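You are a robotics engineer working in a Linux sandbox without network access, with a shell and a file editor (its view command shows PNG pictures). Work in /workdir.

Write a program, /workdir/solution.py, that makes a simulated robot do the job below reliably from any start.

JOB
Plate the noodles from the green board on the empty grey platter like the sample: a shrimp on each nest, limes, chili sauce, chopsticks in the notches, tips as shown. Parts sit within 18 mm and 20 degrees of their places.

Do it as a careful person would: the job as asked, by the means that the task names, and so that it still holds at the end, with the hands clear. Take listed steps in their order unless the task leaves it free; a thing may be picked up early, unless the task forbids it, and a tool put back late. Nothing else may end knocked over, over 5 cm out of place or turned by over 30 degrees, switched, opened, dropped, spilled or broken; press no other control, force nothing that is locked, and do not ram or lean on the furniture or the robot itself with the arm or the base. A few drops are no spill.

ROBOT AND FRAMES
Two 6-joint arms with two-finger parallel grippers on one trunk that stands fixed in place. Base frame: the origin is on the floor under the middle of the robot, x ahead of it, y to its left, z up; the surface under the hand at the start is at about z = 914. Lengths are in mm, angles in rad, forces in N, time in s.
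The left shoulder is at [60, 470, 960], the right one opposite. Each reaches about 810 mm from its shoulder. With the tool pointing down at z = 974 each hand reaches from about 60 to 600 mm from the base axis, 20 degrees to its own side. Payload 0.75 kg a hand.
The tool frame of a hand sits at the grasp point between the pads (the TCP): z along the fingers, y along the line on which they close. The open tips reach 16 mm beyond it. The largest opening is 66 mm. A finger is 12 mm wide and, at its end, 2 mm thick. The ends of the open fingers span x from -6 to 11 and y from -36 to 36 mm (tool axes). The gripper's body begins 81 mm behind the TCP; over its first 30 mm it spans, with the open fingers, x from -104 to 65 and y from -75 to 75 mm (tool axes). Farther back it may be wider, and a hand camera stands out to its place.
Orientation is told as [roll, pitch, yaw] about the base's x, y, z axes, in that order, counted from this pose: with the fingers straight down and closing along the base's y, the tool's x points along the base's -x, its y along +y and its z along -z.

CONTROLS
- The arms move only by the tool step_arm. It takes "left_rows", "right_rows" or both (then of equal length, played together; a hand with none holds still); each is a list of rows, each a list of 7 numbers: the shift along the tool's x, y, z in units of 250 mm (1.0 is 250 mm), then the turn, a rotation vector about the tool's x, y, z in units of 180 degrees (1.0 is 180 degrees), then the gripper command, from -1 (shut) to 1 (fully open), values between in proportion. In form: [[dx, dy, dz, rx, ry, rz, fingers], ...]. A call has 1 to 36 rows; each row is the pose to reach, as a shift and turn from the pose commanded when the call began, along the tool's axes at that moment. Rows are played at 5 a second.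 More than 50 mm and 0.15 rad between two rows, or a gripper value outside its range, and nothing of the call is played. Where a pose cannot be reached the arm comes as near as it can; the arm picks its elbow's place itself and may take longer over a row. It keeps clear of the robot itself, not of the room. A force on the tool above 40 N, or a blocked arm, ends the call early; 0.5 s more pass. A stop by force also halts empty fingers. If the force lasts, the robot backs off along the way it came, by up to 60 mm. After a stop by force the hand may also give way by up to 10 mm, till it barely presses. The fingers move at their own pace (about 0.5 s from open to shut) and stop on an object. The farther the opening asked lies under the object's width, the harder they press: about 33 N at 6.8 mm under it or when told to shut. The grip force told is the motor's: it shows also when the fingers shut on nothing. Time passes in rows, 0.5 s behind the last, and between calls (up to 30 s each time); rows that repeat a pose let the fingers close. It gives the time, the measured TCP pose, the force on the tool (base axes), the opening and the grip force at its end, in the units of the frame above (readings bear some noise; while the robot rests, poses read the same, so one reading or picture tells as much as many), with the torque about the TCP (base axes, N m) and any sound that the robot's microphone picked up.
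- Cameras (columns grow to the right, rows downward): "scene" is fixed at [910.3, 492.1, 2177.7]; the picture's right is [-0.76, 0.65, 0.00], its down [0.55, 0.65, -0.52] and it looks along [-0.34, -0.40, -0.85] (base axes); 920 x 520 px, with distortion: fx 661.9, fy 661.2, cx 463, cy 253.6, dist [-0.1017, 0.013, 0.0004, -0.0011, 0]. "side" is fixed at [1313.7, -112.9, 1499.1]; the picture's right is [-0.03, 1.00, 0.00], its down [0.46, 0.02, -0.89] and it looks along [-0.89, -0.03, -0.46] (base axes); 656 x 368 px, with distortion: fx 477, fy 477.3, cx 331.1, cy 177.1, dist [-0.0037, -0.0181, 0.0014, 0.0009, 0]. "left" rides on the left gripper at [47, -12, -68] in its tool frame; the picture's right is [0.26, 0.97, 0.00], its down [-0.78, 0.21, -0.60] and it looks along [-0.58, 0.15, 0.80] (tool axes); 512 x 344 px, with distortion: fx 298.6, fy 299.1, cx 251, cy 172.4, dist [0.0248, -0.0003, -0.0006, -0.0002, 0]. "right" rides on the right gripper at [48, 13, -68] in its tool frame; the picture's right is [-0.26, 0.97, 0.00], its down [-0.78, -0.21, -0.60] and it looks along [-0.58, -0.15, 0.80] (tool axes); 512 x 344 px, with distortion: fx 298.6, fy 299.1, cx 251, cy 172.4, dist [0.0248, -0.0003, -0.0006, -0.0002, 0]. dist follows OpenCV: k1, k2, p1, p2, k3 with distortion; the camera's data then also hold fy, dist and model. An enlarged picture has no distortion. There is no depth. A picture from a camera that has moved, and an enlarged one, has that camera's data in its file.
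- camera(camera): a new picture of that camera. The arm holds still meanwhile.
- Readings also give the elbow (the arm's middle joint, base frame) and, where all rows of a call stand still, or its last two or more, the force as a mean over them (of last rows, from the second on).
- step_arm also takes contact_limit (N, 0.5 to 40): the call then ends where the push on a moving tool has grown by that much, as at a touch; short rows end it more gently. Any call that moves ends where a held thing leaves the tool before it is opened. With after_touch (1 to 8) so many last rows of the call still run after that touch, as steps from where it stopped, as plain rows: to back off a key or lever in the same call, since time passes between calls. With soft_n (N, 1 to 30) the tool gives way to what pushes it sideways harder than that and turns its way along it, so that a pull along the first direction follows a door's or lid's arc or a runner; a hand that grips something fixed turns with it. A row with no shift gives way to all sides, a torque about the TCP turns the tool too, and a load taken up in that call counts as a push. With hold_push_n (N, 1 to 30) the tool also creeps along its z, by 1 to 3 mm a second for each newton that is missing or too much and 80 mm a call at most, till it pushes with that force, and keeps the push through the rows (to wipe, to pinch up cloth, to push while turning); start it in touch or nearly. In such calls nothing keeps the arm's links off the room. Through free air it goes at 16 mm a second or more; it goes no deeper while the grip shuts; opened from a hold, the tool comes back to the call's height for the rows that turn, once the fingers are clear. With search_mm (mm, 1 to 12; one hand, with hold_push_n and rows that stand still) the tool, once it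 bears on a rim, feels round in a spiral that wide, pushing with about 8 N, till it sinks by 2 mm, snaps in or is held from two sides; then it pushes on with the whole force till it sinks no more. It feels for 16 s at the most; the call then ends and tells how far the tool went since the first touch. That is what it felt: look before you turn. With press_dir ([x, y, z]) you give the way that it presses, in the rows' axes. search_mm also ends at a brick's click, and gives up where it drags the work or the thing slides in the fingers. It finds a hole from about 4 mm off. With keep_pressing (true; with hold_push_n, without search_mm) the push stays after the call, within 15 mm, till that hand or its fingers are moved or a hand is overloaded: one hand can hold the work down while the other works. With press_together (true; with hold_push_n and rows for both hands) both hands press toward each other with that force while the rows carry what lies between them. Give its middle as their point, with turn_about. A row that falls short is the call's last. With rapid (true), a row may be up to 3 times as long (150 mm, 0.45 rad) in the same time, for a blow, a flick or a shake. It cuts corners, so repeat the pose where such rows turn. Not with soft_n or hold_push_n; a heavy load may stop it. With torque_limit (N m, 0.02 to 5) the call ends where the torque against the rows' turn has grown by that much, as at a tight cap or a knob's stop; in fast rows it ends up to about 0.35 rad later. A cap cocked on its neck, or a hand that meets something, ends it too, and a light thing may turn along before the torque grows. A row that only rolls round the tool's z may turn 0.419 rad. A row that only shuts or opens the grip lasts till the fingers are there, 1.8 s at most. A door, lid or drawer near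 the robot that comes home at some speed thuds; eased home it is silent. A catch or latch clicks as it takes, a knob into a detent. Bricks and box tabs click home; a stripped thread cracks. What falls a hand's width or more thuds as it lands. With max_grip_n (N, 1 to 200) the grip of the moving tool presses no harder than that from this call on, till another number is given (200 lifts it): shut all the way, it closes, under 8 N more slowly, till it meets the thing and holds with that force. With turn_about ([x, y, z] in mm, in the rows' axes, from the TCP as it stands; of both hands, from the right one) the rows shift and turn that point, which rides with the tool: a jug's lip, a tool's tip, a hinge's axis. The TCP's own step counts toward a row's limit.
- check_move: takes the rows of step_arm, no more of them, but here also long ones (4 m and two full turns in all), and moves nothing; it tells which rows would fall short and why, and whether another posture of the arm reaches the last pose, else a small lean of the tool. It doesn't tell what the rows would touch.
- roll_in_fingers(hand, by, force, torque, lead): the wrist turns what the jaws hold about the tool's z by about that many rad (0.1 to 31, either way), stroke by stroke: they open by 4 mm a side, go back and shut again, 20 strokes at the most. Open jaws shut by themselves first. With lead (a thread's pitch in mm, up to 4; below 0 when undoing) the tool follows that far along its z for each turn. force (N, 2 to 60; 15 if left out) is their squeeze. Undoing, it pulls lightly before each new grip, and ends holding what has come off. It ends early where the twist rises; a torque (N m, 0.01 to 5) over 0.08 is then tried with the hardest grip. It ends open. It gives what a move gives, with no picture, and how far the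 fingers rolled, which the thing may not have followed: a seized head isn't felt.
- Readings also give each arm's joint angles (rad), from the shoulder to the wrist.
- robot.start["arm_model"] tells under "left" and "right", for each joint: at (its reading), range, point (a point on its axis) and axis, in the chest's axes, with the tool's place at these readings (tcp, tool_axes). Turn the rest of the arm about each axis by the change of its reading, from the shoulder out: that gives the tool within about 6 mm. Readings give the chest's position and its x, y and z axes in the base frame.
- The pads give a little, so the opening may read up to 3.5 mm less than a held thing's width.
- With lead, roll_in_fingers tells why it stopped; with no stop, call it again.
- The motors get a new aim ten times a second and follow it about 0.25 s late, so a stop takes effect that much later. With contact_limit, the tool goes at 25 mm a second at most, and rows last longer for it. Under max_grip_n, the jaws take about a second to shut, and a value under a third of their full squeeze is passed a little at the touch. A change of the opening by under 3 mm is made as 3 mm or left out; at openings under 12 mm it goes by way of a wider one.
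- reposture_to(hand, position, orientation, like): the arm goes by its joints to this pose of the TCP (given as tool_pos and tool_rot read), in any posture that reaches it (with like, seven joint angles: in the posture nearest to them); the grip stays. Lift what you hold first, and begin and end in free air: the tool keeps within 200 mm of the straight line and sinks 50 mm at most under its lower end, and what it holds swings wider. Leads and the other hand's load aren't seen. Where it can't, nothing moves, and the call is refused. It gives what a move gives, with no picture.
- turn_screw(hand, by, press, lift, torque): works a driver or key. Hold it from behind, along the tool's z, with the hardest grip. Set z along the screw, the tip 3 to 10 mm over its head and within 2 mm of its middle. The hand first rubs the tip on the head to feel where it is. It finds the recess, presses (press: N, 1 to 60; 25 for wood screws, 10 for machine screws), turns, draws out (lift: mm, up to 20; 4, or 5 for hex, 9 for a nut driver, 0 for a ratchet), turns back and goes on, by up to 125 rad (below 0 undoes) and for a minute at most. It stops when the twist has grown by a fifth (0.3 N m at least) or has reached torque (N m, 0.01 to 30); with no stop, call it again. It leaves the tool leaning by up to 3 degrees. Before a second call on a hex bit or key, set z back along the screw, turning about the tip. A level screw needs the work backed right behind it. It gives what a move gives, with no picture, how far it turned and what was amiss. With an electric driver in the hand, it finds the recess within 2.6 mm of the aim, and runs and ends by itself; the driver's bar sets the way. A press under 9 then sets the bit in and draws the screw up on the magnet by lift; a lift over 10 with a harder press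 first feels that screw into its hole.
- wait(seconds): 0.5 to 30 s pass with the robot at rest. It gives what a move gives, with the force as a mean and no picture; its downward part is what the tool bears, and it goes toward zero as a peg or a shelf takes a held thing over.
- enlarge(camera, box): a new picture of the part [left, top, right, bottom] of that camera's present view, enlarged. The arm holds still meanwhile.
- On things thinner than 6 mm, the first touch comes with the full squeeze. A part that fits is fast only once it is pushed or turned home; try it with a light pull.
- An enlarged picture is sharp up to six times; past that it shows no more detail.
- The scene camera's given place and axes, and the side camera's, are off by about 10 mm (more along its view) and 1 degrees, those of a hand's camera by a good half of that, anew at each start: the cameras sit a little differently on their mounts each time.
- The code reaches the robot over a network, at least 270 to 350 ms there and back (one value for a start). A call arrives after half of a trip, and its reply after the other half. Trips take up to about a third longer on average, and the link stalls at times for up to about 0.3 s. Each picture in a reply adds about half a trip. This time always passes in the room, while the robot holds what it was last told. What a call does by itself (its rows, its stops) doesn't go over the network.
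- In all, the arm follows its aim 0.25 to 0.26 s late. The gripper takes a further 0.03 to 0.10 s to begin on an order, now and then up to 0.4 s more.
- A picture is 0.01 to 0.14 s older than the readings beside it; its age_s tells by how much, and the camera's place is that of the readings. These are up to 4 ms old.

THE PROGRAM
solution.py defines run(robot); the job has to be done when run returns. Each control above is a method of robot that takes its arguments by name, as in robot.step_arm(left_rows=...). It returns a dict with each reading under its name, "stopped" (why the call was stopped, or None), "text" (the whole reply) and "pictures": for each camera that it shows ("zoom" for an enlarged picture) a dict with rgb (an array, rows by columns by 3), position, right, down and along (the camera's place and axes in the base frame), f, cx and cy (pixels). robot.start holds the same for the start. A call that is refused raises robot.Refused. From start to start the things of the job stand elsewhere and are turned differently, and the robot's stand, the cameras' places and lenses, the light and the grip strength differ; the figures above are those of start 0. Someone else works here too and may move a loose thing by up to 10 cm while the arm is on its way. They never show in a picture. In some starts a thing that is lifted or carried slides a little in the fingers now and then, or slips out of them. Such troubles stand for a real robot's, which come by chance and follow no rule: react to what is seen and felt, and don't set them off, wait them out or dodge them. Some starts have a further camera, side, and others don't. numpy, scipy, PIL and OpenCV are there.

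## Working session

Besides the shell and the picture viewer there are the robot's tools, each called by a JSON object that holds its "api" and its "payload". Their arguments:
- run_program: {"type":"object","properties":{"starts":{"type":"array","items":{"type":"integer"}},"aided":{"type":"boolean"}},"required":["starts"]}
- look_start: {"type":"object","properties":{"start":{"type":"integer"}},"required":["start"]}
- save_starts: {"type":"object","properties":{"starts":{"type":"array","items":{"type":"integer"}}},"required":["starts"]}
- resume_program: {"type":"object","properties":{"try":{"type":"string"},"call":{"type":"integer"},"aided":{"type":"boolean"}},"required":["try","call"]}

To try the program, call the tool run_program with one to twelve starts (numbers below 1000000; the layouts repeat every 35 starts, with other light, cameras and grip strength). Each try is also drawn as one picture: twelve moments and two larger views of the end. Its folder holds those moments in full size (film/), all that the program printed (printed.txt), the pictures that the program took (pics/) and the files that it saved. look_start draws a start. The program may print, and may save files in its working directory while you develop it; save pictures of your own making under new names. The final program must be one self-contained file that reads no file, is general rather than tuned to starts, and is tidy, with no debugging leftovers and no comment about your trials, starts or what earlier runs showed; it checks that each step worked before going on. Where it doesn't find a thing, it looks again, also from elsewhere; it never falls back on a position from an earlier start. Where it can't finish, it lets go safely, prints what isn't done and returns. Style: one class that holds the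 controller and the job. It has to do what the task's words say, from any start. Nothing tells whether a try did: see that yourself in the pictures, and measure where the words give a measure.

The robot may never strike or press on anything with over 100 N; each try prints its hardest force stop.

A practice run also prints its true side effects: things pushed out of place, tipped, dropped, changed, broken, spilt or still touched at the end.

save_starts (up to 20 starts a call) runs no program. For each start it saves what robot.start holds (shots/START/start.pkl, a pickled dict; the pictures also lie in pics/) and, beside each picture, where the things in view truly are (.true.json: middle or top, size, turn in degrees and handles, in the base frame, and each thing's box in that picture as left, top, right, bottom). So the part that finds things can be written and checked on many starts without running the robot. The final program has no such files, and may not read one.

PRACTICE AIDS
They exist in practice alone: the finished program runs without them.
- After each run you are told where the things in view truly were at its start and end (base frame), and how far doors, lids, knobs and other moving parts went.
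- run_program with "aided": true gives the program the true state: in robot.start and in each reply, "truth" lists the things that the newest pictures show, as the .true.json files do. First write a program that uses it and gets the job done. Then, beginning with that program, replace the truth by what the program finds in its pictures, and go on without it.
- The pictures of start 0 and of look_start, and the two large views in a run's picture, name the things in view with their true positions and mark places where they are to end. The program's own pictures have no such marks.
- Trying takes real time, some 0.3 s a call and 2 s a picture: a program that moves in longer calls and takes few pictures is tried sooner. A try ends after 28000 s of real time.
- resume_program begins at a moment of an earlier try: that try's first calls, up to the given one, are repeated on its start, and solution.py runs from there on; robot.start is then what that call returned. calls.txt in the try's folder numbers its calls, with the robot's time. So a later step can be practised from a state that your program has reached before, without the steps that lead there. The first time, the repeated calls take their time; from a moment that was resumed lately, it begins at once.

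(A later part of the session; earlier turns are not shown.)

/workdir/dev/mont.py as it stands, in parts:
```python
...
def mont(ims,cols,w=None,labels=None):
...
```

{"api": "run_program", "payload": {"starts": [0,3,7,9,12,20,28,31], "aided": true}}

```text
start 0: the program ran to its end; ended at 123 s after 82 calls; force stops 0; side effects: none; picture: runs/006_start0/film.png
truly, at the start (base frame, mm): oblong platter middle [468.0, -164.0, 923.0], turned -11.0 degrees; noodle nest middle [518.0, 300.0, 939.0], turned -86.0 degrees; noodle nest middle [525.0, 213.0, 939.0], turned -86.0 degrees; noodle nest middle [486.0, 90.0, 939.0], turned -163.0 degrees; jumbo shrimp middle [396.0, 380.0, 921.0], turned 164.0 degrees; jumbo shrimp middle [303.0, 92.0, 921.0], turned -119.0 degrees; jumbo shrimp middle [440.0, 256.0, 931.0], turned 55.0 degrees; lime wedge middle [562.0, 35.0, 934.0], turned -87.0 degrees; lime wedge middle [497.0, 376.0, 930.0], turned -40.0 degrees; chili sauce dish middle [406.0, 20.0, 935.0], turned 81.0 degrees; red chopstick middle [391.0, 220.0, 942.0], turned -176.0 degrees; red chopstick middle [355.0, 218.0, 942.0], turned -176.0 degrees; garnish board middle [449.0, 190.0, 926.0], turned -86.0 degrees
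truly, at the end (base frame, mm): oblong platter middle [468.0, -164.0, 923.0], turned -11.0 degrees; noodle nest middle [518.0, 300.0, 939.0], turned -86.0 degrees; noodle nest middle [525.0, 213.0, 939.0], turned -86.0 degrees; noodle nest middle [486.0, 90.0, 939.0], turned -163.0 degrees; jumbo shrimp middle [396.0, 380.0, 921.0], turned 164.0 degrees; jumbo shrimp middle [303.0, 92.0, 921.0], turned -119.0 degrees; jumbo shrimp middle [440.0, 256.0, 931.0], turned 55.0 degrees; lime wedge middle [562.0, 35.0, 934.0], turned -87.0 degrees; lime wedge middle [497.0, 376.0, 930.0], turned -40.0 degrees; chili sauce dish middle [406.0, 20.0, 935.0], turned 81.0 degrees; red chopstick middle [391.0, 220.0, 942.0], turned -176.0 degrees; red chopstick middle [355.0, 218.0, 942.0], turned -176.0 degrees; sample dish middle [445.0, -540.0, 966.0], turned -88.0 degrees
 left err [ 0.4  0.1 -1.1] [0.14 0.28 0.28] q [1.208, 0.723, 0.0, 0.63, -0.108, 1.185, -0.288] F [-3.9, 9.5, -3.3] w 66.1 0.0 
48 left err [ 1.5 -2.7 -3.5] [-0.4   0.4  -0.29] q [0.562, -0.094, 0.0, 1.422, 0.009, 1.815, 0.557] F [3.9, -2.2, 1.6] w 66.1 0.1 
49 left err [-1.7 -2.3 -9.9] [-2.16  0.32  0.08] q [-0.894, -0.166, 0.0, 1.522, 0.021, 1.819, 0.01] F [-2.0, -2.7, -2.2] w 66.1 0.0 
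53 right err [-4.7 -3.7 -2.8] [ 0.35  0.71 -0.52] q [0.646, 0.049, 0.0, 1.752, -0.274, 0.824, 0.44] F [-3.5, -3.0, 0.2] w 66.1 0.0 
55 right err [-0.7 -3.  -1. ] [ 0.26  0.05 -0.16] q [0.682, 0.052, 0.0, 1.665, -0.04, 1.176, -0.264] F [-3.4, -3.0, -1.4] w 66.1 0.0 
57 right err [ 0.3 -2.3 -0. ] [-0.11  0.23  0.18] q [0.761, 0.607, 0.0, 0.744, 0.01, 1.724, 1.312] F [-4.9, -6.8, -3.5] w 66.1 0.2 
59 right err [ 0.2  1.2 -8.4] [-0.39  0.93 -0.06] q [0.766, 0.389, 0.0, 1.185, 0.038, 1.468, 0.147] F [5.3, 4.4, 1.1] w 66.1 0.1 
61 right err [ 1.7  2.  -3.5] [-0.12  0.49 -0.58] q [0.827, -0.204, 0.0, 1.974, -0.065, 0.948, -0.44] F [3.3, 2.8, 1.9] w 66.1 0.0 
63 right err [-1.6 -0.6 -0.1] [-0.04 -0.06  0.39] q [0.792, 0.075, 0.0, 1.567, -0.023, 1.321, 0.695] F [-3.6, -3.8, -1.1] w 66.1 0.1 
65 right err [-3.7 -2.3 -1.7] [-0.2   0.81 -0.35] q [0.583, 0.141, 0.0, 1.52, -0.017, 1.045, -0.557] F [-4.2, -2.4, -1.1] w 66.1 0.0 
67 right err [ 1.2  0.9 -4.4] [-0.05  0.2   0.01] q [0.754, 0.063, 0.0, 1.665, -0.054, 1.147, -0.051] F [3.9, 2.6, -0.4] w 66.1 0.0 
69 right err [ 0.5 -2.3  0.5] [ 0.07  0.25 -0.51] q [0.881, 0.48, 0.0, 1.047, 0.007, 1.63, -0.702] F [-5.2, -5.0, -2.0] w 66.1 0.0 
71 right err [ 3.4 -0.5 -5.3] [-0.17  0.91 -0.04] q [0.499, 0.084, 0.0, 1.578, 0.169, 1.094, -1.049] F [5.4, 2.2, 1.3] w 66.1 0.0 
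73 right err [ 1.5 -0.7  0.1] [ 0.4   0.53 -0.  ] q [0.567, 0.517, 0.0, 0.929, -0.009, 1.382, -0.609] F [-5.9, -3.8, -3.3] w 66.1 0.0 
75 right err [ 2.9 -0.2 -5.5] [-0.28  0.82 -0.08] q [0.714, 0.14, 0.0, 1.464, 0.094, 1.166, 0.862] F [5.9, 4.0, 2.7] w 66.1 0.1 
77 right err [-2.2 -0.9 -1.2] [ 0.35  0.5  -0.2 ] q [0.579, 0.358, 0.0, 1.23, 0.059, 1.271, -0.267] F [-3.4, -2.6, -2.4] w 66.1 0.0 
79 right err [ 1.4  2.7 -8.6] [-0.13  1.24  0.15] q [0.572, 0.262, 0.0, 1.389, 0.075, 1.072, 0.223] F [6.0, 3.6, 1.7] w 66.1 0.0 
81 right err [ 1.9  1.8 -4. ] [0.4  0.17 0.23] q [0.559, -0.098, 0.0, 1.428, 0.009, 1.812, 0.557] F [1.4, 2.5, 1.1] w 66.1 0.1 
82 right err [-3.3  1.8 -8.2] [2.02 0.22 0.04] q [-0.897, -0.169, 0.0, 1.52, 0.019, 1.822, 0.005] F [-1.7, 2.1, -3.0] w 66.1 0.1

start 3: the program ran to its end; ended at 127 s after 82 calls; force stops 0; side effects: none; picture: runs/006_start3/film.png
truly, at the start (base frame, mm): oblong platter middle [405.0, -68.0, 923.0], turned -77.0 degrees; noodle nest middle [547.0, 462.0, 939.0], turned 3.0 degrees; noodle nest middle [578.0, 337.0, 936.0], turned 92.0 degrees; noodle nest middle [523.0, 248.0, 939.0], turned -88.0 degrees; jumbo shrimp middle [437.0, 426.0, 931.0], turned -88.0 degrees; jumbo shrimp middle [498.0, 349.0, 931.0], turned 109.0 degrees; jumbo shrimp middle [444.0, 276.0, 931.0], turned 52.0 degrees; lime wedge middle [506.0, 136.0, 929.0], turned 7.0 degrees; lime wedge middle [283.0, 438.0, 919.0], turned -91.0 degrees; chili sauce dish middle [580.0, 138.0, 931.0], turned 159.0 degrees; red chopstick middle [385.0, 348.0, 942.0], turned -178.0 degrees; red chopstick middle [349.0, 347.0, 942.0], turned -178.0 degrees; sample dish middle [466.0, -463.0, 966.0], turned -78.0 degrees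; garnish board middle [442.0, 316.0, 926.0], turned -88.0 degrees
truly, at the end (base frame, mm): oblong platter middle [405.0, -68.0, 923.0], turned -77.0 degrees; noodle nest middle [547.0, 462.0, 939.0], turned 3.0 degrees; noodle nest middle [578.0, 337.0, 936.0], turned 92.0 degrees; noodle nest middle [523.0, 248.0, 939.0], turned -88.0 degrees; jumbo shrimp middle [437.0, 426.0, 931.0], turned -88.0 degrees; jumbo shrimp middle [498.0, 349.0, 931.0], turned 109.0 degrees; jumbo shrimp middle [444.0, 276.0, 931.0], turned 52.0 degrees; lime wedge middle [506.0, 136.0, 929.0], turned 7.0 degrees; lime wedge middle [283.0, 438.0, 919.0], turned -91.0 degrees; chili sauce dish middle [580.0, 138.0, 931.0], turned 159.0 degrees; red chopstick middle [385.0, 348.0, 942.0], turned -178.0 degrees; red chopstick middle [349.0, 347.0, 942.0], turned -178.0 degrees; sample dish middle [466.0, -463.0, 966.0], turned -78.0 degrees
rr [-0.7  1.3 -1.3] [ 0.29  0.03 -0.17] q [1.087, 0.51, 0.0, 0.897, -0.176, 1.457, 2.018] F [-3.3, 6.4, -3.3] w 66.0 0.0 
48 left err [ 2.6 -2.4 -2.8] [-0.34  0.4   0.17] q [0.56, -0.091, 0.0, 1.415, 0.009, 1.82, 0.564] F [3.4, -2.4, 2.7] w 66.0 0.0 
49 left err [-0.3  0.9 -5.2] [-1.51  0.03  0.12] q [-0.894, -0.161, 0.0, 1.499, 0.017, 1.824, 0.012] F [-1.7, -1.7, -2.7] w 66.0 0.1 
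53 right err [-1.3 -3.  -3.7] [-0.99 -0.04 -0.22] q [0.764, 0.267, 0.0, 1.26, 0.08, 1.321, -0.356] F [-4.4, -3.3, -1.7] w 66.0 0.1 
55 right err [  1.5   0.2 -11. ] [-1.47  0.69  0.25] q [0.827, 0.112, 0.0, 1.691, 0.059, 0.785, 0.162] F [3.3, 2.6, -0.2] w 66.0 0.1 
57 right err [ 0.   0.3 -6.9] [-0.87 -0.17 -0.07] q [1.049, 0.642, 0.0, 0.723, -0.077, 1.405, -0.723] F [-2.1, -3.6, -1.3] w 66.0 0.1 
59 right err [  3.6  -1.2 -12.3] [-1.74  0.62 -0.18] q [0.775, 0.328, 0.0, 1.335, 0.054, 1.225, -0.77] F [4.2, 4.4, 1.9] w 66.0 0.0 
61 right err [  0.   -0.8 -14.7] [-1.67  1.32  0.23] q [0.663, 0.291, 0.0, 1.346, -0.002, 1.285, 0.147] F [0.6, 0.3, -1.9] w 66.0 0.1 
63 right err [-0.9 -0.3 -3.7] [-0.9   0.27  0.4 ] q [0.92, 0.468, 0.0, 1.033, -0.183, 1.274, 0.485] F [-4.0, -5.0, -3.0] w 66.0 0.0 
65 right err [  1.5   0.5 -10.3] [-1.52  0.52  0.31] q [0.771, 0.124, 0.0, 1.682, 0.284, 0.763, -1.223] F [3.4, 4.2, 0.3] w 66.0 0.1 
67 right err [-0.7 -1.1 -5.2] [-1.05 -0.11  0.05] q [0.972, 0.51, 0.0, 1.002, -0.14, 1.203, 0.553] F [0.3, 1.2, 1.6] w 66.0 0.0 
69 right err [  3.3   1.8 -12.8] [-1.56  0.79 -0.2 ] q [0.744, 0.468, 0.0, 1.019, 0.0, 1.424, 0.237] F [3.4, 2.0, -0.5] w 66.0 0.0 
71 right err [ 3.6  1.9 -8.9] [-0.87  0.73 -0.11] q [0.646, 0.325, 0.0, 1.194, -0.016, 1.464, -0.072] F [3.6, 2.0, 0.9] w 66.0 0.0 
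73 right err [ 0.9 -0.1 -6.6] [-1.31 -0.04  0.01] q [1.005, 0.248, 0.0, 1.312, -0.044, 1.232, -0.99] F [0.8, 0.0, 0.7] w 66.0 0.1 
75 right err [ 0.3 -0.7 -1.7] [-0.88 -0.12  0.08] q [0.709, 0.555, 0.0, 0.78, -0.005, 1.778, 1.311] F [-0.2, 0.1, 1.4] w 66.0 0.1 
77 right err [ 1.4 -0.1 -9.8] [-1.45  0.56 -0.02] q [0.798, 0.084, 0.0, 1.63, 0.059, 0.881, 0.176] F [4.0, 4.0, 0.5] w 66.0 0.1 
79 right err [ 0.7 -1.2 -3.8] [-0.57  0.07 -0.12] q [0.904, 0.501, 0.0, 0.902, 0.007, 1.468, -0.642] F [-4.4, -5.9, -3.4] w 66.0 0.2 
81 right err [ 2.8  3.8 -1.6] [-0.69 -0.    0.52] q [0.572, -0.084, 0.0, 1.405, -0.01, 1.829, 0.56] F [3.2, 2.7, 2.1] w 66.0 0.1 
82 right err [-1.1  1.8 -3. ] [0.88 0.19 0.28] q [-0.883, -0.171, 0.0, 1.503, 0.007, 1.824, 0.012] F [-1.6, 2.9, -2.3] w 66.0 0.1

start 7: the program ran to its end; ended at 130 s after 82 calls; force stops 0; side effects: none; picture: runs/006_start7/film.png
truly, at the start (base frame, mm): oblong platter middle [456.0, -43.0, 923.0], turned -7.0 degrees; noodle nest middle [553.0, 465.0, 939.0], turned -97.0 degrees; noodle nest middle [521.0, 375.0, 939.0], turned -121.0 degrees; noodle nest middle [585.0, 278.0, 937.0], turned 114.0 degrees; jumbo shrimp middle [322.0, 425.0, 921.0], turned -113.0 degrees; jumbo shrimp middle [293.0, 238.0, 921.0], turned -96.0 degrees; jumbo shrimp middle [317.0, 342.0, 927.0], turned -36.0 degrees; lime wedge middle [545.0, 201.0, 934.0], turned -130.0 degrees; lime wedge middle [466.0, 314.0, 934.0], turned -9.0 degrees; chili sauce dish middle [419.0, 197.0, 933.0], turned 52.0 degrees; red chopstick middle [413.0, 411.0, 942.0], turned 173.0 degrees; red chopstick middle [377.0, 415.0, 942.0], turned 173.0 degrees; garnish board middle [464.0, 370.0, 926.0], turned -97.0 degrees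; sample dish middle [497.0, -434.0, 966.0], turned -104.0 degrees
truly, at the end (base frame, mm): oblong platter middle [456.0, -43.0, 923.0], turned -7.0 degrees; noodle nest middle [553.0, 465.0, 939.0], turned -97.0 degrees; noodle nest middle [521.0, 375.0, 939.0], turned -121.0 degrees; noodle nest middle [585.0, 278.0, 937.0], turned 114.0 degrees; jumbo shrimp middle [322.0, 425.0, 921.0], turned -113.0 degrees; jumbo shrimp middle [293.0, 238.0, 921.0], turned -96.0 degrees; jumbo shrimp middle [317.0, 342.0, 927.0], turned -36.0 degrees; lime wedge middle [545.0, 201.0, 934.0], turned -130.0 degrees; lime wedge middle [466.0, 314.0, 934.0], turned -9.0 degrees; chili sauce dish middle [419.0, 197.0, 933.0], turned 52.0 degrees; red chopstick middle [413.0, 411.0, 942.0], turned 173.0 degrees; red chopstick middle [377.0, 415.0, 942.0], turned 173.0 degrees; sample dish middle [497.0, -434.0, 966.0], turned -104.0 degrees
.2 -10.4] [ 1.25  0.37 -0.13] q [0.859, 0.291, 0.0, 1.379, 0.382, 1.012, -1.096] F [2.9, -3.4, -1.1] w 66.0 0.0 
48 left err [ 1.5 -1.8 -6.4] [ 0.58  0.91 -0.41] q [0.564, -0.087, 0.0, 1.426, 0.0, 1.822, 0.557] F [-0.2, 0.1, -2.7] w 66.0 0.1 
49 left err [-2.  -1.1 -5.2] [-1.37  0.21  0.06] q [-0.892, -0.168, 0.0, 1.506, 0.014, 1.826, 0.01] F [-2.5, -2.1, -1.9] w 66.0 0.0 
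53 right err [-1.  -3.3 -5. ] [-1.2   0.07 -0.11] q [1.035, 0.284, 0.0, 1.386, -0.087, 0.956, -0.276] F [-2.5, -4.1, -1.9] w 66.0 0.0 
55 right err [ 0.5  1.8 -9.1] [-1.41  0.51  0.34] q [0.93, 0.066, 0.0, 1.681, -0.119, 0.86, 0.016] F [3.2, 3.5, 1.1] w 66.0 0.0 
57 right err [-1.  -0.2 -4. ] [-0.9   0.07 -0.15] q [0.791, 0.658, 0.0, 0.688, 0.113, 1.51, -0.738] F [-6.2, -6.1, -4.3] w 66.0 0.0 
59 right err [-0.2  0.3 -5.3] [-0.91  0.23  0.38] q [0.934, 0.656, 0.0, 0.648, -0.113, 1.503, -0.155] F [-4.1, -5.4, -2.4] w 66.0 0.1 
61 right err [  2.1   2.1 -17. ] [-1.6   1.11  0.04] q [0.721, 0.483, 0.0, 1.051, 0.237, 1.162, 0.738] F [6.3, 5.7, 2.3] w 66.0 0.0 
63 right err [ 1.4  0.1 -8.8] [-1.02  0.14 -0.08] q [0.892, 0.468, 0.0, 1.075, 0.003, 1.428, 1.183] F [1.0, 1.2, -0.1] w 66.0 0.0 
65 right err [  2.5  -0.9 -14. ] [-1.88  0.63 -0.09] q [0.911, 0.393, 0.0, 1.218, 0.084, 1.346, -1.206] F [1.3, 1.6, -1.1] w 66.0 0.1 
67 right err [  1.8   1.7 -12. ] [-1.85  0.6   0.36] q [0.99, 0.206, 0.0, 1.447, 0.084, 1.061, -0.78] F [3.0, 4.1, 1.9] w 66.0 0.0 
69 right err [-2.1 -0.3 -4. ] [-0.7   0.17  0.29] q [0.71, 0.405, 0.0, 1.059, 0.086, 1.363, 1.044] F [-3.9, -4.1, -3.0] w 66.0 0.1 
71 right err [-0.3 -0.2 -4.7] [-0.87  0.07  0.04] q [1.03, 0.649, 0.0, 0.735, -0.002, 1.738, 0.169] F [-4.2, -7.5, -2.6] w 66.0 0.1 
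73 right err [  1.3  -0.6 -15.4] [-1.47  0.97  0.2 ] q [0.78, 0.428, 0.0, 1.271, -0.129, 0.948, 0.223] F [5.4, 5.7, 0.2] w 66.0 0.1 
75 right err [-1.6  0.1 -9.3] [-1.26  0.53  0.32] q [0.696, 0.428, 0.0, 1.131, 0.054, 1.04, 1.372] F [-1.9, -0.3, -0.7] w 66.0 0.0 
77 right err [  2.3   0.1 -11.3] [-1.28  0.86 -0.13] q [0.759, 0.147, 0.0, 1.571, -0.017, 0.855, 0.363] F [3.7, 3.7, 1.6] w 66.0 0.0 
79 right err [-0.5 -1.7 -4.3] [-0.52  0.33 -0.33] q [0.775, 0.705, 0.0, 0.681, 0.019, 1.347, -0.375] F [-5.5, -5.9, -2.1] w 66.0 0.0 
81 right err [ 3.8  3.3 -3.2] [-0.52 -0.23  0.29] q [0.569, -0.086, 0.0, 1.412, -0.009, 1.819, 0.562] F [3.0, 2.2, 2.9] w 66.0 0.1 
82 right err [-1.   1.2 -3. ] [0.79 0.11 0.17] q [-0.885, -0.169, 0.0, 1.503, 0.007, 1.822, 0.014] F [-1.6, 2.3, -2.1] w 66.0 0.0

start 9: the program ran to its end; ended at 127 s after 82 calls; force stops 0; side effects: none; picture: runs/006_start9/film.png
truly, at the start (base frame, mm): oblong platter middle [533.0, -147.0, 923.0], turned -32.0 degrees; noodle nest middle [594.0, 429.0, 935.0], turned 32.0 degrees; noodle nest middle [594.0, 267.0, 935.0], turned 82.0 degrees; noodle nest middle [584.0, 186.0, 938.0], turned -12.0 degrees; jumbo shrimp middle [453.0, 366.0, 931.0], turned -90.0 degrees; jumbo shrimp middle [558.0, 341.0, 931.0], turned 96.0 degrees; jumbo shrimp middle [467.0, 194.0, 931.0], turned -75.0 degrees; lime wedge middle [589.0, 118.0, 931.0], turned -156.0 degrees; lime wedge middle [451.0, 97.0, 934.0], turned -40.0 degrees; chili sauce dish middle [383.0, 131.0, 935.0], turned -90.0 degrees; red chopstick middle [398.0, 291.0, 942.0], turned -180.0 degrees; red chopstick middle [362.0, 291.0, 942.0], turned -180.0 degrees; garnish board middle [453.0, 256.0, 926.0], turned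 -90.0 degrees
truly, at the end (base frame, mm): oblong platter middle [533.0, -147.0, 923.0], turned -32.0 degrees; noodle nest middle [594.0, 429.0, 935.0], turned 32.0 degrees; noodle nest middle [594.0, 267.0, 935.0], turned 82.0 degrees; noodle nest middle [584.0, 186.0, 938.0], turned -12.0 degrees; jumbo shrimp middle [453.0, 366.0, 931.0], turned -90.0 degrees; jumbo shrimp middle [558.0, 341.0, 931.0], turned 96.0 degrees; jumbo shrimp middle [467.0, 194.0, 931.0], turned -75.0 degrees; lime wedge middle [589.0, 118.0, 931.0], turned -156.0 degrees; lime wedge middle [451.0, 97.0, 934.0], turned -40.0 degrees; chili sauce dish middle [383.0, 131.0, 935.0], turned -90.0 degrees; red chopstick middle [398.0, 291.0, 942.0], turned -180.0 degrees; red chopstick middle [362.0, 291.0, 942.0], turned -180.0 degrees; sample dish middle [523.0, -522.0, 966.0], turned -101.0 degrees

46 left err [  1.3  -2.8 -13.1] [ 1.16  0.42 -0.05] q [0.958, 0.628, 0.0, 0.857, 0.0, 1.152, -0.279] F [4.4, -6.5, 1.1] w 66.0 0.0 
48 left err [ 4.5 -0.4 -1.2] [-0.11 -0.11 -0.11] q [0.555, -0.091, 0.0, 1.412, 0.002, 1.819, 0.553] F [3.1, -2.3, 2.0] w 66.0 0.1 
49 left err [-3.3 -1.2 -8.5] [-1.78 -0.12 -0.16] q [-0.899, -0.173, 0.0, 1.524, 0.021, 1.813, 0.002] F [-1.4, -1.5, -2.3] w 66.0 0.1 
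53 right err [-1.8 -1.  -1.2] [0.19 0.5  0.27] q [0.438, 0.117, 0.0, 1.651, 0.361, 0.824, -0.993] F [-3.8, -2.0, -1.1] w 66.0 0.1 
55 right err [-0.8 -2.4  1.7] [0.27 0.14 0.34] q [0.73, 0.293, 0.0, 1.306, -0.052, 1.312, 0.764] F [-4.2, -3.3, -2.1] w 66.0 0.0 
57 right err [ 0.9  1.9 -7.2] [-0.27  0.98  0.15] q [0.684, 0.209, 0.0, 1.468, -0.037, 1.037, 0.154] F [4.7, 4.3, 2.1] w 66.0 0.0 
59 right err [-0.3 -2.2  0.8] [ 0.34  0.08 -0.25] q [0.717, 0.276, 0.0, 1.363, -0.01, 1.159, -0.227] F [-4.1, -4.4, -2.5] w 66.0 0.0 
61 right err [-0.1  1.5 -5.5] [0.34 0.93 0.35] q [0.469, 0.26, 0.0, 1.447, -0.07, 0.927, 0.209] F [0.8, 0.5, -0.9] w 66.0 0.0 
63 right err [-0.4 -1.3  0. ] [ 0.37  0.51 -0.18] q [0.562, 0.527, 0.0, 1.035, -0.105, 0.988, -1.012] F [-2.3, -2.9, -1.3] w 66.0 0.1 
65 right err [  2.4  -0.2 -10.1] [-0.72  0.84  0.14] q [0.691, 0.405, 0.0, 1.15, 0.103, 1.213, 1.223] F [6.1, 4.9, 1.3] w 66.0 0.0 
67 right err [ 2.2 -0.  -7.1] [ 0.15  1.38 -0.22] q [0.382, 0.199, 0.0, 1.491, 0.18, 0.962, 0.246] F [5.7, 1.6, 1.1] w 66.0 0.1 
69 right err [-0.2 -2.5 -0. ] [ 0.44  0.56 -0.27] q [0.593, 0.305, 0.0, 1.276, 0.024, 1.241, -0.115] F [-4.3, -3.2, -2.3] w 66.0 0.2 
71 right err [ 1.6 -2.8  4.5] [ 0.66  0.2  -0.21] q [0.471, 0.321, 0.0, 1.311, 0.045, 1.021, -0.436] F [-0.4, 0.2, 1.8] w 66.0 0.1 
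73 right err [  1.    0.3 -13.5] [-0.43  1.8  -0.12] q [0.621, 0.272, 0.0, 1.307, -0.077, 1.185, -0.899] F [0.1, 0.1, -2.4] w 66.0 0.0 
75 right err [-1.4  1.  -0.9] [0.24 0.49 0.25] q [0.539, 0.637, 0.0, 0.745, 0.028, 1.37, 0.686] F [-7.2, -4.2, -4.1] w 66.0 0.1 
77 right err [ 0.2  0.4 -8.6] [-0.21  1.15 -0.34] q [0.749, 0.279, 0.0, 1.388, -0.01, 0.962, 0.141] F [5.2, 4.6, 2.4] w 66.0 0.0 
79 right err [-1.8  0.1 -0.8] [ 0.72  0.61 -0.01] q [0.524, 0.623, 0.0, 0.784, -0.168, 1.253, 0.012] F [-6.7, -4.1, -3.0] w 66.0 0.2 
81 right err [ 4.6 -1.3  0. ] [0.23 0.   0.11] q [0.55, -0.093, 0.0, 1.408, 0.003, 1.824, 0.548] F [2.6, 1.5, 1.6] w 66.0 0.1 
82 right err [-1.3  1.5 -9.5] [1.84 0.08 0.27] q [-0.894, -0.168, 0.0, 1.522, 0.021, 1.815, 0.005] F [-1.1, 2.3, -2.2] w 66.0 0.1

start 12: the program ran to its end; ended at 122 s after 82 calls; force stops 0; side effects: none; picture: runs/006_start12/film.png
truly, at the start (base frame, mm): oblong platter middle [496.0, -69.0, 923.0], turned 21.0 degrees; noodle nest middle [532.0, 464.0, 935.0], turned 143.0 degrees; noodle nest middle [487.0, 295.0, 939.0], turned -85.0 degrees; noodle nest middle [553.0, 209.0, 936.0], turned -66.0 degrees; jumbo shrimp middle [431.0, 459.0, 924.0], turned 144.0 degrees; jumbo shrimp middle [408.0, 307.0, 931.0], turned -15.0 degrees; jumbo shrimp middle [407.0, 203.0, 931.0], turned -88.0 degrees; lime wedge middle [505.0, 128.0, 934.0], turned 143.0 degrees; lime wedge middle [421.0, 149.0, 934.0], turned 5.0 degrees; chili sauce dish middle [351.0, 142.0, 935.0], turned -85.0 degrees; red chopstick middle [353.0, 303.0, 942.0], turned -175.0 degrees; red chopstick middle [318.0, 300.0, 942.0], turned -175.0 degrees; garnish board middle [411.0, 272.0, 926.0], turned -85.0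 degrees; sample dish middle [466.0, -397.0, 966.0], turned -91.0 degrees
truly, at the end (base frame, mm): oblong platter middle [496.0, -69.0, 923.0], turned 21.0 degrees; noodle nest middle [532.0, 464.0, 935.0], turned 143.0 degrees; noodle nest middle [487.0, 295.0, 939.0], turned -85.0 degrees; noodle nest middle [553.0, 209.0, 936.0], turned -66.0 degrees; jumbo shrimp middle [431.0, 459.0, 924.0], turned 144.0 degrees; jumbo shrimp middle [408.0, 307.0, 931.0], turned -15.0 degrees; jumbo shrimp middle [407.0, 203.0, 931.0], turned -88.0 degrees; lime wedge middle [505.0, 128.0, 934.0], turned 143.0 degrees; lime wedge middle [421.0, 149.0, 934.0], turned 5.0 degrees; chili sauce dish middle [351.0, 142.0, 935.0], turned -85.0 degrees; red chopstick middle [353.0, 303.0, 942.0], turned -175.0 degrees; red chopstick middle [318.0, 300.0, 942.0], turned -175.0 degrees; sample dish middle [466.0, -397.0, 966.0], turned -91.0 degrees
err [  3.9  -2.8 -13.3] [0.93 0.64 0.32] q [0.881, 0.618, 0.0, 0.874, 0.232, 1.166, -0.073] F [5.1, -5.9, 1.0] w 66.0 0.0 
48 left err [ 5.3 -3.5 -2.9] [-0.69  0.12 -0.29] q [0.555, -0.086, 0.0, 1.412, 0.012, 1.812, 0.553] F [4.2, -1.3, 1.5] w 66.0 0.1 
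49 left err [-2.2 -2.  -8. ] [-1.84  0.07  0.01] q [-0.895, -0.171, 0.0, 1.52, 0.019, 1.817, 0.009] F [-1.2, -2.9, -2.6] w 66.0 0.0 
53 right err [ 0.4  0.1 -1.4] [ 0.31  0.5  -0.46] q [0.719, 0.572, 0.0, 0.897, -0.058, 1.435, 0.471] F [-6.4, -4.6, -2.4] w 66.0 0.1 
55 right err [  1.2   2.  -11. ] [-0.78  1.06 -0.1 ] q [0.862, 0.387, 0.0, 1.166, -0.061, 1.122, 0.618] F [2.6, 3.3, 0.2] w 66.0 0.0 
57 right err [ 0.9  0.1 -5.5] [-0.34  0.79  0.11] q [0.7, 0.367, 0.0, 1.157, -0.01, 1.449, 0.822] F [-1.9, -0.9, -2.4] w 66.0 0.0 
59 right err [-1.6 -1.6  0.2] [ 0.09  0.62 -0.05] q [0.735, 0.668, 0.0, 0.754, 0.017, 1.157, -0.642] F [-6.8, -4.9, -2.2] w 66.0 0.0 
61 right err [  0.8   0.8 -11.4] [-0.44  1.22  0.43] q [0.688, 0.62, 0.0, 0.785, -0.075, 1.491, 1.091] F [-0.4, 0.1, -2.3] w 66.0 0.0 
63 right err [  3.5   0.  -10.6] [-0.47  1.15 -0.51] q [0.737, 0.487, 0.0, 1.038, 0.009, 1.22, -0.881] F [4.6, 5.7, 2.1] w 66.0 0.0 
65 right err [ 1.9  1.  -1.4] [ 0.13 -0.19 -0.  ] q [0.897, 0.487, 0.0, 1.042, 0.019, 1.487, -0.269] F [-0.4, 0.5, -0.8] w 66.0 0.1 
67 right err [-2.9 -0.8 -0.3] [-0.18  0.55  0.35] q [0.756, 0.614, 0.0, 0.894, 0.014, 1.056, -0.059] F [-4.7, -4.2, -1.3] w 66.0 0.1 
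69 right err [ 2.9 -0.  -8.4] [-0.44  0.67 -0.05] q [0.798, 0.384, 0.0, 1.124, 0.002, 1.443, 0.08] F [3.2, 3.0, -0.2] w 66.0 0.0 
71 right err [-3.1 -3.   0.2] [-0.14  0.38 -0.3 ] q [0.864, 0.473, 0.0, 0.948, -0.058, 1.447, -0.618] F [-3.8, -5.2, -1.0] w 66.0 0.1 
73 right err [-1.1 -1.9  1.6] [0.09 0.07 0.22] q [0.782, 0.59, 0.0, 0.74, -0.012, 1.599, 0.3] F [-5.6, -4.4, -3.0] w 66.0 0.0 
75 right err [-0.8 -0.4  0.4] [ 0.01  0.27 -0.02] q [0.761, 0.674, 0.0, 0.688, 0.091, 1.447, 0.543] F [1.5, 1.4, 1.0] w 66.0 0.1 
77 right err [ 1.9  2.2 -9.5] [-0.34  0.89 -0.  ] q [0.859, 0.597, 0.0, 0.792, 0.002, 1.525, 0.616] F [6.2, 7.3, 1.8] w 66.0 0.0 
79 right err [-4.9  0.1 -1.2] [-0.1   0.89 -0.22] q [0.553, 0.522, 0.0, 1.084, 0.195, 0.948, -0.686] F [-5.1, -3.2, -1.4] w 66.0 0.1 
81 right err [ 2.1 -0.1 -1.3] [0.4  0.12 0.4 ] q [0.553, -0.099, 0.0, 1.421, 0.007, 1.819, 0.548] F [3.3, 2.5, 2.3] w 66.0 0.1 
82 right err [ 1.5  3.3 -9.8] [1.81 0.12 0.16] q [-0.881, -0.168, 0.0, 1.522, 0.019, 1.812, 0.019] F [-2.1, 0.8, -2.4] w 66.0 0.0

start 20: the program ran to its end; ended at 132 s after 82 calls; force stops 0; side effects: none; picture: runs/006_start20/film.png
truly, at the start (base frame, mm): oblong platter middle [501.0, -120.0, 923.0], turned -3.0 degrees; noodle nest middle [555.0, 441.0, 936.0], turned 62.0 degrees; noodle nest middle [503.0, 341.0, 939.0], turned 122.0 degrees; noodle nest middle [517.0, 226.0, 939.0], turned -85.0 degrees; jumbo shrimp middle [413.0, 371.0, 931.0], turned 4.0 degrees; jumbo shrimp middle [431.0, 480.0, 925.0], turned 123.0 degrees; jumbo shrimp middle [437.0, 250.0, 931.0], turned 55.0 degrees; lime wedge middle [286.0, 238.0, 919.0], turned -80.0 degrees; lime wedge middle [489.0, 98.0, 919.0], turned -1.0 degrees; chili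 sauce dish middle [372.0, 131.0, 935.0], turned -13.0 degrees; red chopstick middle [376.0, 321.0, 942.0], turned -175.0 degrees; red chopstick middle [340.0, 318.0, 942.0], turned -175.0 degrees; garnish board middle [433.0, 290.0, 926.0], turned -85.0 degrees
truly, at the end (base frame, mm): oblong platter middle [501.0, -120.0, 923.0], turned -3.0 degrees; noodle nest middle [555.0, 441.0, 936.0], turned 62.0 degrees; noodle nest middle [503.0, 341.0, 939.0], turned 122.0 degrees; noodle nest middle [517.0, 226.0, 939.0], turned -85.0 degrees; jumbo shrimp middle [413.0, 371.0, 931.0], turned 4.0 degrees; jumbo shrimp middle [431.0, 480.0, 925.0], turned 123.0 degrees; jumbo shrimp middle [437.0, 250.0, 931.0], turned 55.0 degrees; lime wedge middle [286.0, 238.0, 919.0], turned -80.0 degrees; lime wedge middle [489.0, 98.0, 919.0], turned -1.0 degrees; chili sauce dish middle [372.0, 131.0, 935.0], turned -13.0 degrees; red chopstick middle [376.0, 321.0, 942.0], turned -175.0 degrees; red chopstick middle [340.0, 318.0, 942.0], turned -175.0 degrees; sample dish middle [513.0, -461.0, 966.0], turned -76.0 degrees
err [ 1.2  0.9 -0.7] [ 0.3   0.08 -0.05] q [1.082, 0.689, 0.0, 0.672, -0.171, 1.215, 1.644] F [-4.5, 7.3, -2.6] w 66.0 0.1 
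48 left err [ 3.7 -2.3 -2.9] [-0.4   0.29  0.23] q [0.555, -0.089, 0.0, 1.415, 0.01, 1.817, 0.56] F [3.9, -1.4, 1.5] w 66.0 0.0 
49 left err [-2.3 -2.3 -6.7] [-1.58 -0.06 -0.16] q [-0.892, -0.173, 0.0, 1.518, 0.017, 1.819, 0.009] F [-2.4, -2.6, -2.6] w 66.0 0.0 
53 right err [-1.  -0.3  0.7] [ 0.49  0.2  -0.21] q [0.805, 0.623, 0.0, 0.745, -0.007, 1.567, 0.648] F [-5.3, -5.3, -2.6] w 66.0 0.0 
55 right err [  0.9   0.7 -14. ] [-0.22  1.62 -0.5 ] q [0.515, 0.562, 0.0, 0.942, 0.0, 1.211, -0.799] F [3.4, 1.5, -0.2] w 66.0 0.0 
57 right err [ 2.3  2.2 -5.6] [-0.23  0.46  0.1 ] q [0.803, 0.339, 0.0, 1.133, 0.014, 1.621, -0.131] F [4.0, 4.0, 0.8] w 66.0 0.0 
59 right err [-3.8 -1.2  0.9] [0.11 0.52 0.2 ] q [0.763, 0.628, 0.0, 0.834, -0.154, 1.293, 0.117] F [-3.6, -4.8, -1.0] w 66.0 0.0 
61 right err [ 0.8 -0.4 -5.2] [-0.88  0.61 -0.33] q [0.899, 0.089, 0.0, 1.681, 0.002, 0.871, -0.204] F [2.5, 4.1, -0.4] w 66.0 0.0 
63 right err [-0.4 -0.9  0.3] [0.18 0.47 0.41] q [0.67, 0.641, 0.0, 0.763, -0.056, 1.52, 0.852] F [-6.4, -4.9, -3.9] w 66.0 0.1 
65 right err [-1.2  2.7 -7.8] [-0.33  1.31  0.15] q [0.668, 0.234, 0.0, 1.456, 0.014, 1.045, 0.826] F [4.5, 4.0, 0.7] w 66.0 0.0 
67 right err [-0.5 -1.5  1.9] [ 0.45  0.18 -0.22] q [0.86, 0.504, 0.0, 0.904, -0.002, 1.66, -0.319] F [-3.8, -4.8, -2.6] w 66.0 0.1 
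69 right err [  0.9   1.  -10.1] [-0.69  1.34  0.04] q [0.785, 0.476, 0.0, 1.019, -0.051, 1.339, -0.136] F [5.8, 6.0, 1.2] w 66.0 0.1 
71 right err [ 0.2  2.6 -9. ] [-0.17  0.99 -0.21] q [0.737, 0.449, 0.0, 1.089, -0.017, 1.422, -1.007] F [2.3, 3.3, -0.1] w 66.0 0.1 
73 right err [ 1.1  2.3 -6.1] [-0.37  0.38  0.06] q [0.834, 0.379, 0.0, 1.161, -0.003, 1.529, -0.815] F [4.8, 4.6, 0.9] w 66.0 0.0 
75 right err [ 1.   1.3 -7.6] [-0.38  0.86  0.57] q [0.691, 0.19, 0.0, 1.515, 0.197, 0.923, 0.346] F [4.5, 2.8, 0.9] w 66.0 0.0 
77 right err [-2.2  0.5 -0.1] [ 0.51  0.64 -0.23] q [0.59, 0.586, 0.0, 0.812, 0.045, 1.234, -0.995] F [-5.4, -4.3, -2.4] w 66.0 0.1 
79 right err [-0.1  1.3 -7.2] [-0.34  0.93  0.33] q [0.689, 0.641, 0.0, 0.728, -0.031, 1.695, 1.431] F [-1.0, -1.5, -2.7] w 66.0 0.0 
81 right err [ 2.   1.6 -1.7] [ 0.52  0.23 -0.23] q [0.557, -0.096, 0.0, 1.417, 0.01, 1.819, 0.562] F [2.8, 2.0, 1.3] w 66.0 0.0 
82 right err [-3.3  0.5 -8.7] [ 1.91 -0.02 -0.02] q [-0.902, -0.168, 0.0, 1.518, 0.021, 1.817, 0.002] F [-0.8, 2.3, -2.0] w 66.0 0.1

start 28: the program ran to its end; ended at 121 s after 82 calls; force stops 0; side effects: none; picture: runs/006_start28/film.png
truly, at the start (base frame, mm): oblong platter middle [397.0, -201.0, 923.0], turned -86.0 degrees; noodle nest middle [585.0, 354.0, 935.0], turned -77.0 degrees; noodle nest middle [578.0, 205.0, 937.0], turned -114.0 degrees; noodle nest middle [523.0, 124.0, 939.0], turned -90.0 degrees; jumbo shrimp middle [429.0, 316.0, 931.0], turned -95.0 degrees; jumbo shrimp middle [557.0, 10.0, 924.0], turned -45.0 degrees; jumbo shrimp middle [469.0, 209.0, 931.0], turned -75.0 degrees; lime wedge middle [520.0, 68.0, 934.0], turned 0.0 degrees; lime wedge middle [445.0, 71.0, 934.0], turned 0.0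 degrees; chili sauce dish middle [312.0, 42.0, 932.0], turned 134.0 degrees; red chopstick middle [390.0, 230.0, 942.0], turned -180.0 degrees; red chopstick middle [354.0, 230.0, 942.0], turned -180.0 degrees; garnish board middle [445.0, 195.0, 926.0], turned -90.0 degrees
truly, at the end (base frame, mm): oblong platter middle [397.0, -201.0, 923.0], turned -86.0 degrees; noodle nest middle [585.0, 354.0, 935.0], turned -77.0 degrees; noodle nest middle [578.0, 205.0, 937.0], turned -114.0 degrees; noodle nest middle [523.0, 124.0, 939.0], turned -90.0 degrees; jumbo shrimp middle [429.0, 316.0, 931.0], turned -95.0 degrees; jumbo shrimp middle [557.0, 10.0, 924.0], turned -45.0 degrees; jumbo shrimp middle [469.0, 209.0, 931.0], turned -75.0 degrees; lime wedge middle [520.0, 68.0, 934.0], turned 0.0 degrees; lime wedge middle [445.0, 71.0, 934.0], turned 0.0 degrees; chili sauce dish middle [312.0, 42.0, 932.0], turned 134.0 degrees; red chopstick middle [390.0, 230.0, 942.0], turned -180.0 degrees; red chopstick middle [354.0, 230.0, 942.0], turned -180.0 degrees; sample dish middle [440.0, -571.0, 966.0], turned -91.0 degrees
9 0.1 
46 left err [  0.8   2.7 -13.6] [ 1.72 -0.02 -0.04] q [1.096, 0.614, 0.0, 0.876, -0.227, 1.072, 1.738] F [-3.4, 6.3, -2.1] w 65.9 0.1 
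48 left err [ 3.4 -4.7 -3. ] [0.92 0.23 0.23] q [0.576, -0.08, 0.0, 1.405, -0.01, 1.827, 0.574] F [3.6, -1.5, 2.5] w 65.9 0.1 
49 left err [-0.8 -1.5 -0.5] [-0.3   0.09 -0.29] q [-0.881, -0.173, 0.0, 1.497, 0.002, 1.824, 0.016] F [-2.8, -1.8, -3.0] w 65.9 0.0 
53 right err [-3.6 -0.6  1.4] [0.14 0.13 0.05] q [0.869, 0.609, 0.0, 0.799, -0.002, 1.723, 0.265] F [-5.0, -6.5, -3.0] w 65.9 0.1 
55 right err [-0.5  0.9 -2.7] [ 0.08  0.05 -0.08] q [0.836, -0.33, 0.0, 2.033, -0.133, 0.942, -0.51] F [1.9, 3.0, 0.9] w 65.9 0.0 
57 right err [-3.3 -0.6 -1.6] [0.26 0.14 0.54] q [0.552, -0.166, 0.0, 1.92, 0.007, 1.016, 0.009] F [-2.9, -1.7, -2.3] w 65.9 0.1 
59 right err [-0.3  1.  -1.4] [ 0.41  0.6  -0.18] q [0.67, -0.257, 0.0, 1.916, -0.045, 1.187, -0.215] F [2.9, 3.5, -0.2] w 65.9 0.0 
61 right err [-1.3  0.9  5.4] [ 0.53 -0.5   0.06] q [0.632, -0.248, 0.0, 1.995, 0.073, 0.895, -0.75] F [0.3, 0.2, 1.2] w 65.9 0.0 
63 right err [-2.2 -0.8 -0.9] [0.6  0.54 0.07] q [0.51, 0.03, 0.0, 1.602, 0.07, 1.3, -1.196] F [-3.9, -1.9, -1.4] w 65.9 0.2 
65 right err [-0.8 -1.9 -0.5] [0.07 0.06 0.13] q [0.883, 0.457, 0.0, 1.068, 0.002, 1.634, -0.065] F [-4.0, -5.8, -1.9] w 65.9 0.0 
67 right err [ 0.7 -0.5  0.4] [0.41 0.22 0.07] q [0.646, -0.534, 0.0, 2.292, -0.155, 0.819, 0.007] F [2.7, 1.8, 1.5] w 65.9 0.1 
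69 right err [ 0.4 -2.2 -0.1] [-0.1  -0.09  0.16] q [0.927, -0.072, 0.0, 1.721, -0.084, 1.176, 0.873] F [-2.9, -3.0, -2.4] w 65.9 0.0 
71 right err [-0.7  2.2 -0.7] [ 0.27  0.39 -0.09] q [0.759, -0.253, 0.0, 1.958, -0.037, 1.091, 0.274] F [2.3, 3.6, 1.7] w 65.9 0.0 
73 right err [-0.7 -0.5 -0.2] [0.37 0.46 0.12] q [0.686, 0.239, 0.0, 1.414, 0.005, 1.438, -0.492] F [-3.5, -3.0, -1.6] w 65.9 0.1 
75 right err [ 2.5  1.3 -3. ] [0.11 0.45 0.37] q [0.661, -0.012, 0.0, 1.642, 0.009, 1.405, 1.026] F [4.1, 3.3, 1.3] w 65.9 0.0 
77 right err [-1.5 -1.7  0.9] [ 0.13  0.2  -0.13] q [0.735, 0.094, 0.0, 1.611, -0.002, 1.381, -0.634] F [-2.6, -3.0, -1.7] w 65.9 0.0 
79 right err [-1.8 -0.5 -0. ] [ 0.35 -0.1   0.41] q [0.728, 0.29, 0.0, 1.162, 0.005, 1.649, 0.248] F [-3.6, -4.2, -3.0] w 65.9 0.0 
81 right err [ 5.3  2.4 -2.8] [0.52 0.   0.29] q [0.555, -0.087, 0.0, 1.412, 0.007, 1.813, 0.55] F [3.7, 2.2, 2.6] w 65.9 0.0 
82 right err [-3.3  0.  -7.3] [ 1.78 -0.12  0.16] q [-0.902, -0.168, 0.0, 1.515, 0.021, 1.819, -0.002] F [-1.9, 2.6, -2.4] w 65.9 0.1

start 31: the program ran to its end; ended at 111 s after 74 calls; force stops 0; side effects: none; picture: runs/006_start31/film.png
truly, at the start (base frame, mm): oblong platter middle [482.0, -213.0, 923.0], turned 34.0 degrees; noodle nest middle [582.0, 346.0, 936.0], turned 134.0 degrees; noodle nest middle [307.0, 274.0, 935.0], turned 2.0 degrees; noodle nest middle [527.0, 138.0, 939.0], turned -89.0 degrees; jumbo shrimp middle [465.0, 306.0, 931.0], turned 1.0 degrees; jumbo shrimp middle [575.0, 224.0, 931.0], turned -100.0 degrees; jumbo shrimp middle [448.0, 168.0, 931.0], turned 51.0 degrees; lime wedge middle [551.0, 47.0, 934.0], turned 81.0 degrees; lime wedge middle [586.0, 144.0, 929.0], turned -89.0 degrees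; chili sauce dish middle [413.0, 82.0, 935.0], turned -22.0 degrees; red chopstick middle [392.0, 242.0, 942.0], turned -179.0 degrees; red chopstick middle [356.0, 241.0, 942.0], turned -179.0 degrees; garnish board middle [447.0, 208.0, 926.0], turned -89.0 degrees
truly, at the end (base frame, mm): oblong platter middle [482.0, -213.0, 923.0], turned 34.0 degrees; noodle nest middle [582.0, 346.0, 936.0], turned 134.0 degrees; noodle nest middle [307.0, 274.0, 935.0], turned 2.0 degrees; noodle nest middle [527.0, 138.0, 939.0], turned -89.0 degrees; jumbo shrimp middle [465.0, 306.0, 931.0], turned 1.0 degrees; jumbo shrimp middle [575.0, 224.0, 931.0], turned -100.0 degrees; jumbo shrimp middle [448.0, 168.0, 931.0], turned 51.0 degrees; lime wedge middle [551.0, 47.0, 934.0], turned 81.0 degrees; lime wedge middle [586.0, 144.0, 929.0], turned -89.0 degrees; chili sauce dish middle [413.0, 82.0, 935.0], turned -22.0 degrees; red chopstick middle [392.0, 242.0, 942.0], turned -179.0 degrees; red chopstick middle [356.0, 241.0, 942.0], turned -179.0 degrees; sample dish middle [481.0, -562.0, 966.0], turned -88.0 degrees
 w 66.0 0.0 
38 left err [-0.1  2.1  0. ] [-0.23  0.17 -0.  ] q [0.403, 0.646, 0.0, 0.661, 0.084, 1.642, 0.269] F [-6.7, 2.5, -2.4] w 66.0 0.0 
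40 left err [ 2.  -5.1 -0.6] [-0.63 -0.06 -0.17] q [0.567, -0.093, 0.0, 1.41, 0.009, 1.817, 0.565] F [2.9, -1.4, 1.4] w 66.0 0.1 
41 left err [-0.1 -2.5 -6.3] [-1.62 -0.1   0.01] q [-0.888, -0.168, 0.0, 1.511, 0.021, 1.819, 0.016] F [-2.2, -2.1, -2.4] w 66.0 0.0 
45 right err [0.1 2.4 1.4] [0.07 0.19 0.12] q [0.644, 0.644, 0.0, 0.731, 0.016, 1.635, 1.127] F [-6.6, -4.7, -2.3] w 66.0 0.0 
47 right err [ 0.5  2.2 -5. ] [ 0.05  0.63 -0.01] q [0.635, -0.023, 0.0, 1.716, -0.103, 1.045, 0.332] F [2.6, 1.7, -0.9] w 66.0 0.1 
49 right err [-3.5 -3.7 -2.6] [ 0.05  0.66 -0.06] q [0.44, 0.08, 0.0, 1.641, 0.234, 0.887, -0.131] F [-3.8, -1.1, -0.8] w 66.0 0.1 
51 right err [ 0.5 -0.1 -6.5] [-0.28  1.11 -0.04] q [0.546, -0.042, 0.0, 1.637, 0.045, 1.443, 0.871] F [0.4, 0.7, -1.1] w 66.0 0.0 
53 right err [-0.8 -2.5  1.1] [ 0.44  0.26 -0.56] q [0.63, 0.11, 0.0, 1.408, 0.007, 1.607, 0.325] F [-4.0, -2.7, -2.5] w 66.0 0.1 
55 right err [ 0.5  1.1 -1.4] [0.02 0.32 0.05] q [0.506, -0.368, 0.0, 2.143, 0.178, 0.785, -1.597] F [3.1, 2.3, 1.5] w 66.0 0.0 
57 right err [-1.6 -0.7  0.1] [0.61 0.1  0.37] q [0.497, 0.134, 0.0, 1.4, 0.021, 1.646, 0.41] F [-3.2, -1.3, -2.4] w 66.0 0.1 
59 right err [ 1.2 -0.4 -0.9] [ 0.33  0.54 -0.45] q [0.524, 0.134, 0.0, 1.524, 0.01, 1.426, -0.6] F [2.7, 2.0, 0.6] w 66.0 0.0 
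61 right err [0.4 0.2 3.9] [ 0.75 -0.17  0.28] q [0.466, 0.162, 0.0, 1.578, -0.038, 0.796, 0.246] F [-0.1, 0.1, 2.0] w 66.0 0.0 
63 right err [-1.9 -1.1  0.1] [ 0.28  0.32 -0.35] q [0.433, 0.356, 0.0, 1.208, 0.227, 1.223, -0.845] F [-4.1, -1.9, -2.4] w 66.0 0.0 
65 right err [ 1.2  0.9 -6. ] [-0.01  0.99 -0.01] q [0.539, 0.101, 0.0, 1.714, 0.122, 0.731, -0.065] F [2.9, 2.5, 0.0] w 66.0 0.1 
67 right err [-2.   0.5 -6.4] [0.14 0.94 0.3 ] q [0.463, 0.084, 0.0, 1.632, 0.044, 1.171, 1.073] F [1.3, 0.5, -1.3] w 66.0 0.0 
69 right err [-2.7 -2.2 -0.3] [ 0.36  0.48 -0.31] q [0.661, 0.314, 0.0, 1.255, -0.145, 1.115, 0.3] F [-2.2, -2.8, -0.6] w 66.0 0.1 
71 right err [ 0.8  5.1 -3.8] [-0.02  0.66 -0.15] q [0.476, -0.002, 0.0, 1.728, 0.075, 1.077, -0.012] F [3.2, 1.6, 1.6] w 66.0 0.0 
73 right err [-0.1 -0.8 -6. ] [-0.12  0.92  0.12] q [0.555, -0.099, 0.0, 1.438, 0.007, 1.819, 0.555] F [0.6, -0.1, -1.8] w 66.0 0.2 
74 right err [-3.3  0.5 -7.7] [ 1.72  0.05 -0.01] q [-0.901, -0.169, 0.0, 1.517, 0.019, 1.819, 0.005] F [-1.7, 1.6, -2.8] w 66.0 0.1
```

```bash
cd /workdir; cat > dev/data.py <<'E'
import pickle,cv2,glob,json,numpy as np
from kin import *
def load(run):
    L=pickle.load(open(run+'/log.pkl','rb')); out=[]
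    for n,k,r in L[1:]:
        if 'file' in r:
            c=list(r['pictures'].values())[0]
            out.append(dict(run=run,cam=k['camera'],zoom=n=='enlarge',tag=r['tag'],n=r['n'],file=run+'/'+r['file'],pic=c,state=r['state'],truth=r.get('truth')))
    return L,out
def pic(e):
    p=dict(e['pic']); p['rgb']=cv2.imread(e['file'])[...,::-1].copy(); return p
RUNS=sorted(glob.glob('/workdir/runs/006_start*'),key=lambda s:int(s.split('start')[-1]))
E
cd dev; python3 - <<'E'
from data import *; from mont import mont
ims=[];lab=[]
for run in RUNS:
    L,P=load(run)
    for e in P:
        if e['cam']=='scene' and e['tag'] in('jumbo shrimp','lime wedge'):
            ims.append(cv2.imread(e['file'])[110:410,310:610]); lab.append(run.split('start')[-1])
cv2.imwrite('a.png',mont(ims,10,186,lab))
ims=[];lab=[]
for run in RUNS[2::2]:
    L,P=load(run)
    for e in [e for e in P if e['cam']=='left'][3:15:3]:
        ims.append(e['file']); lab.append(run.split('start')[-1]+e['tag'])
cv2.imwrite('b.png',mont(ims,4,460,lab))
E
```

```text
(no output)
```

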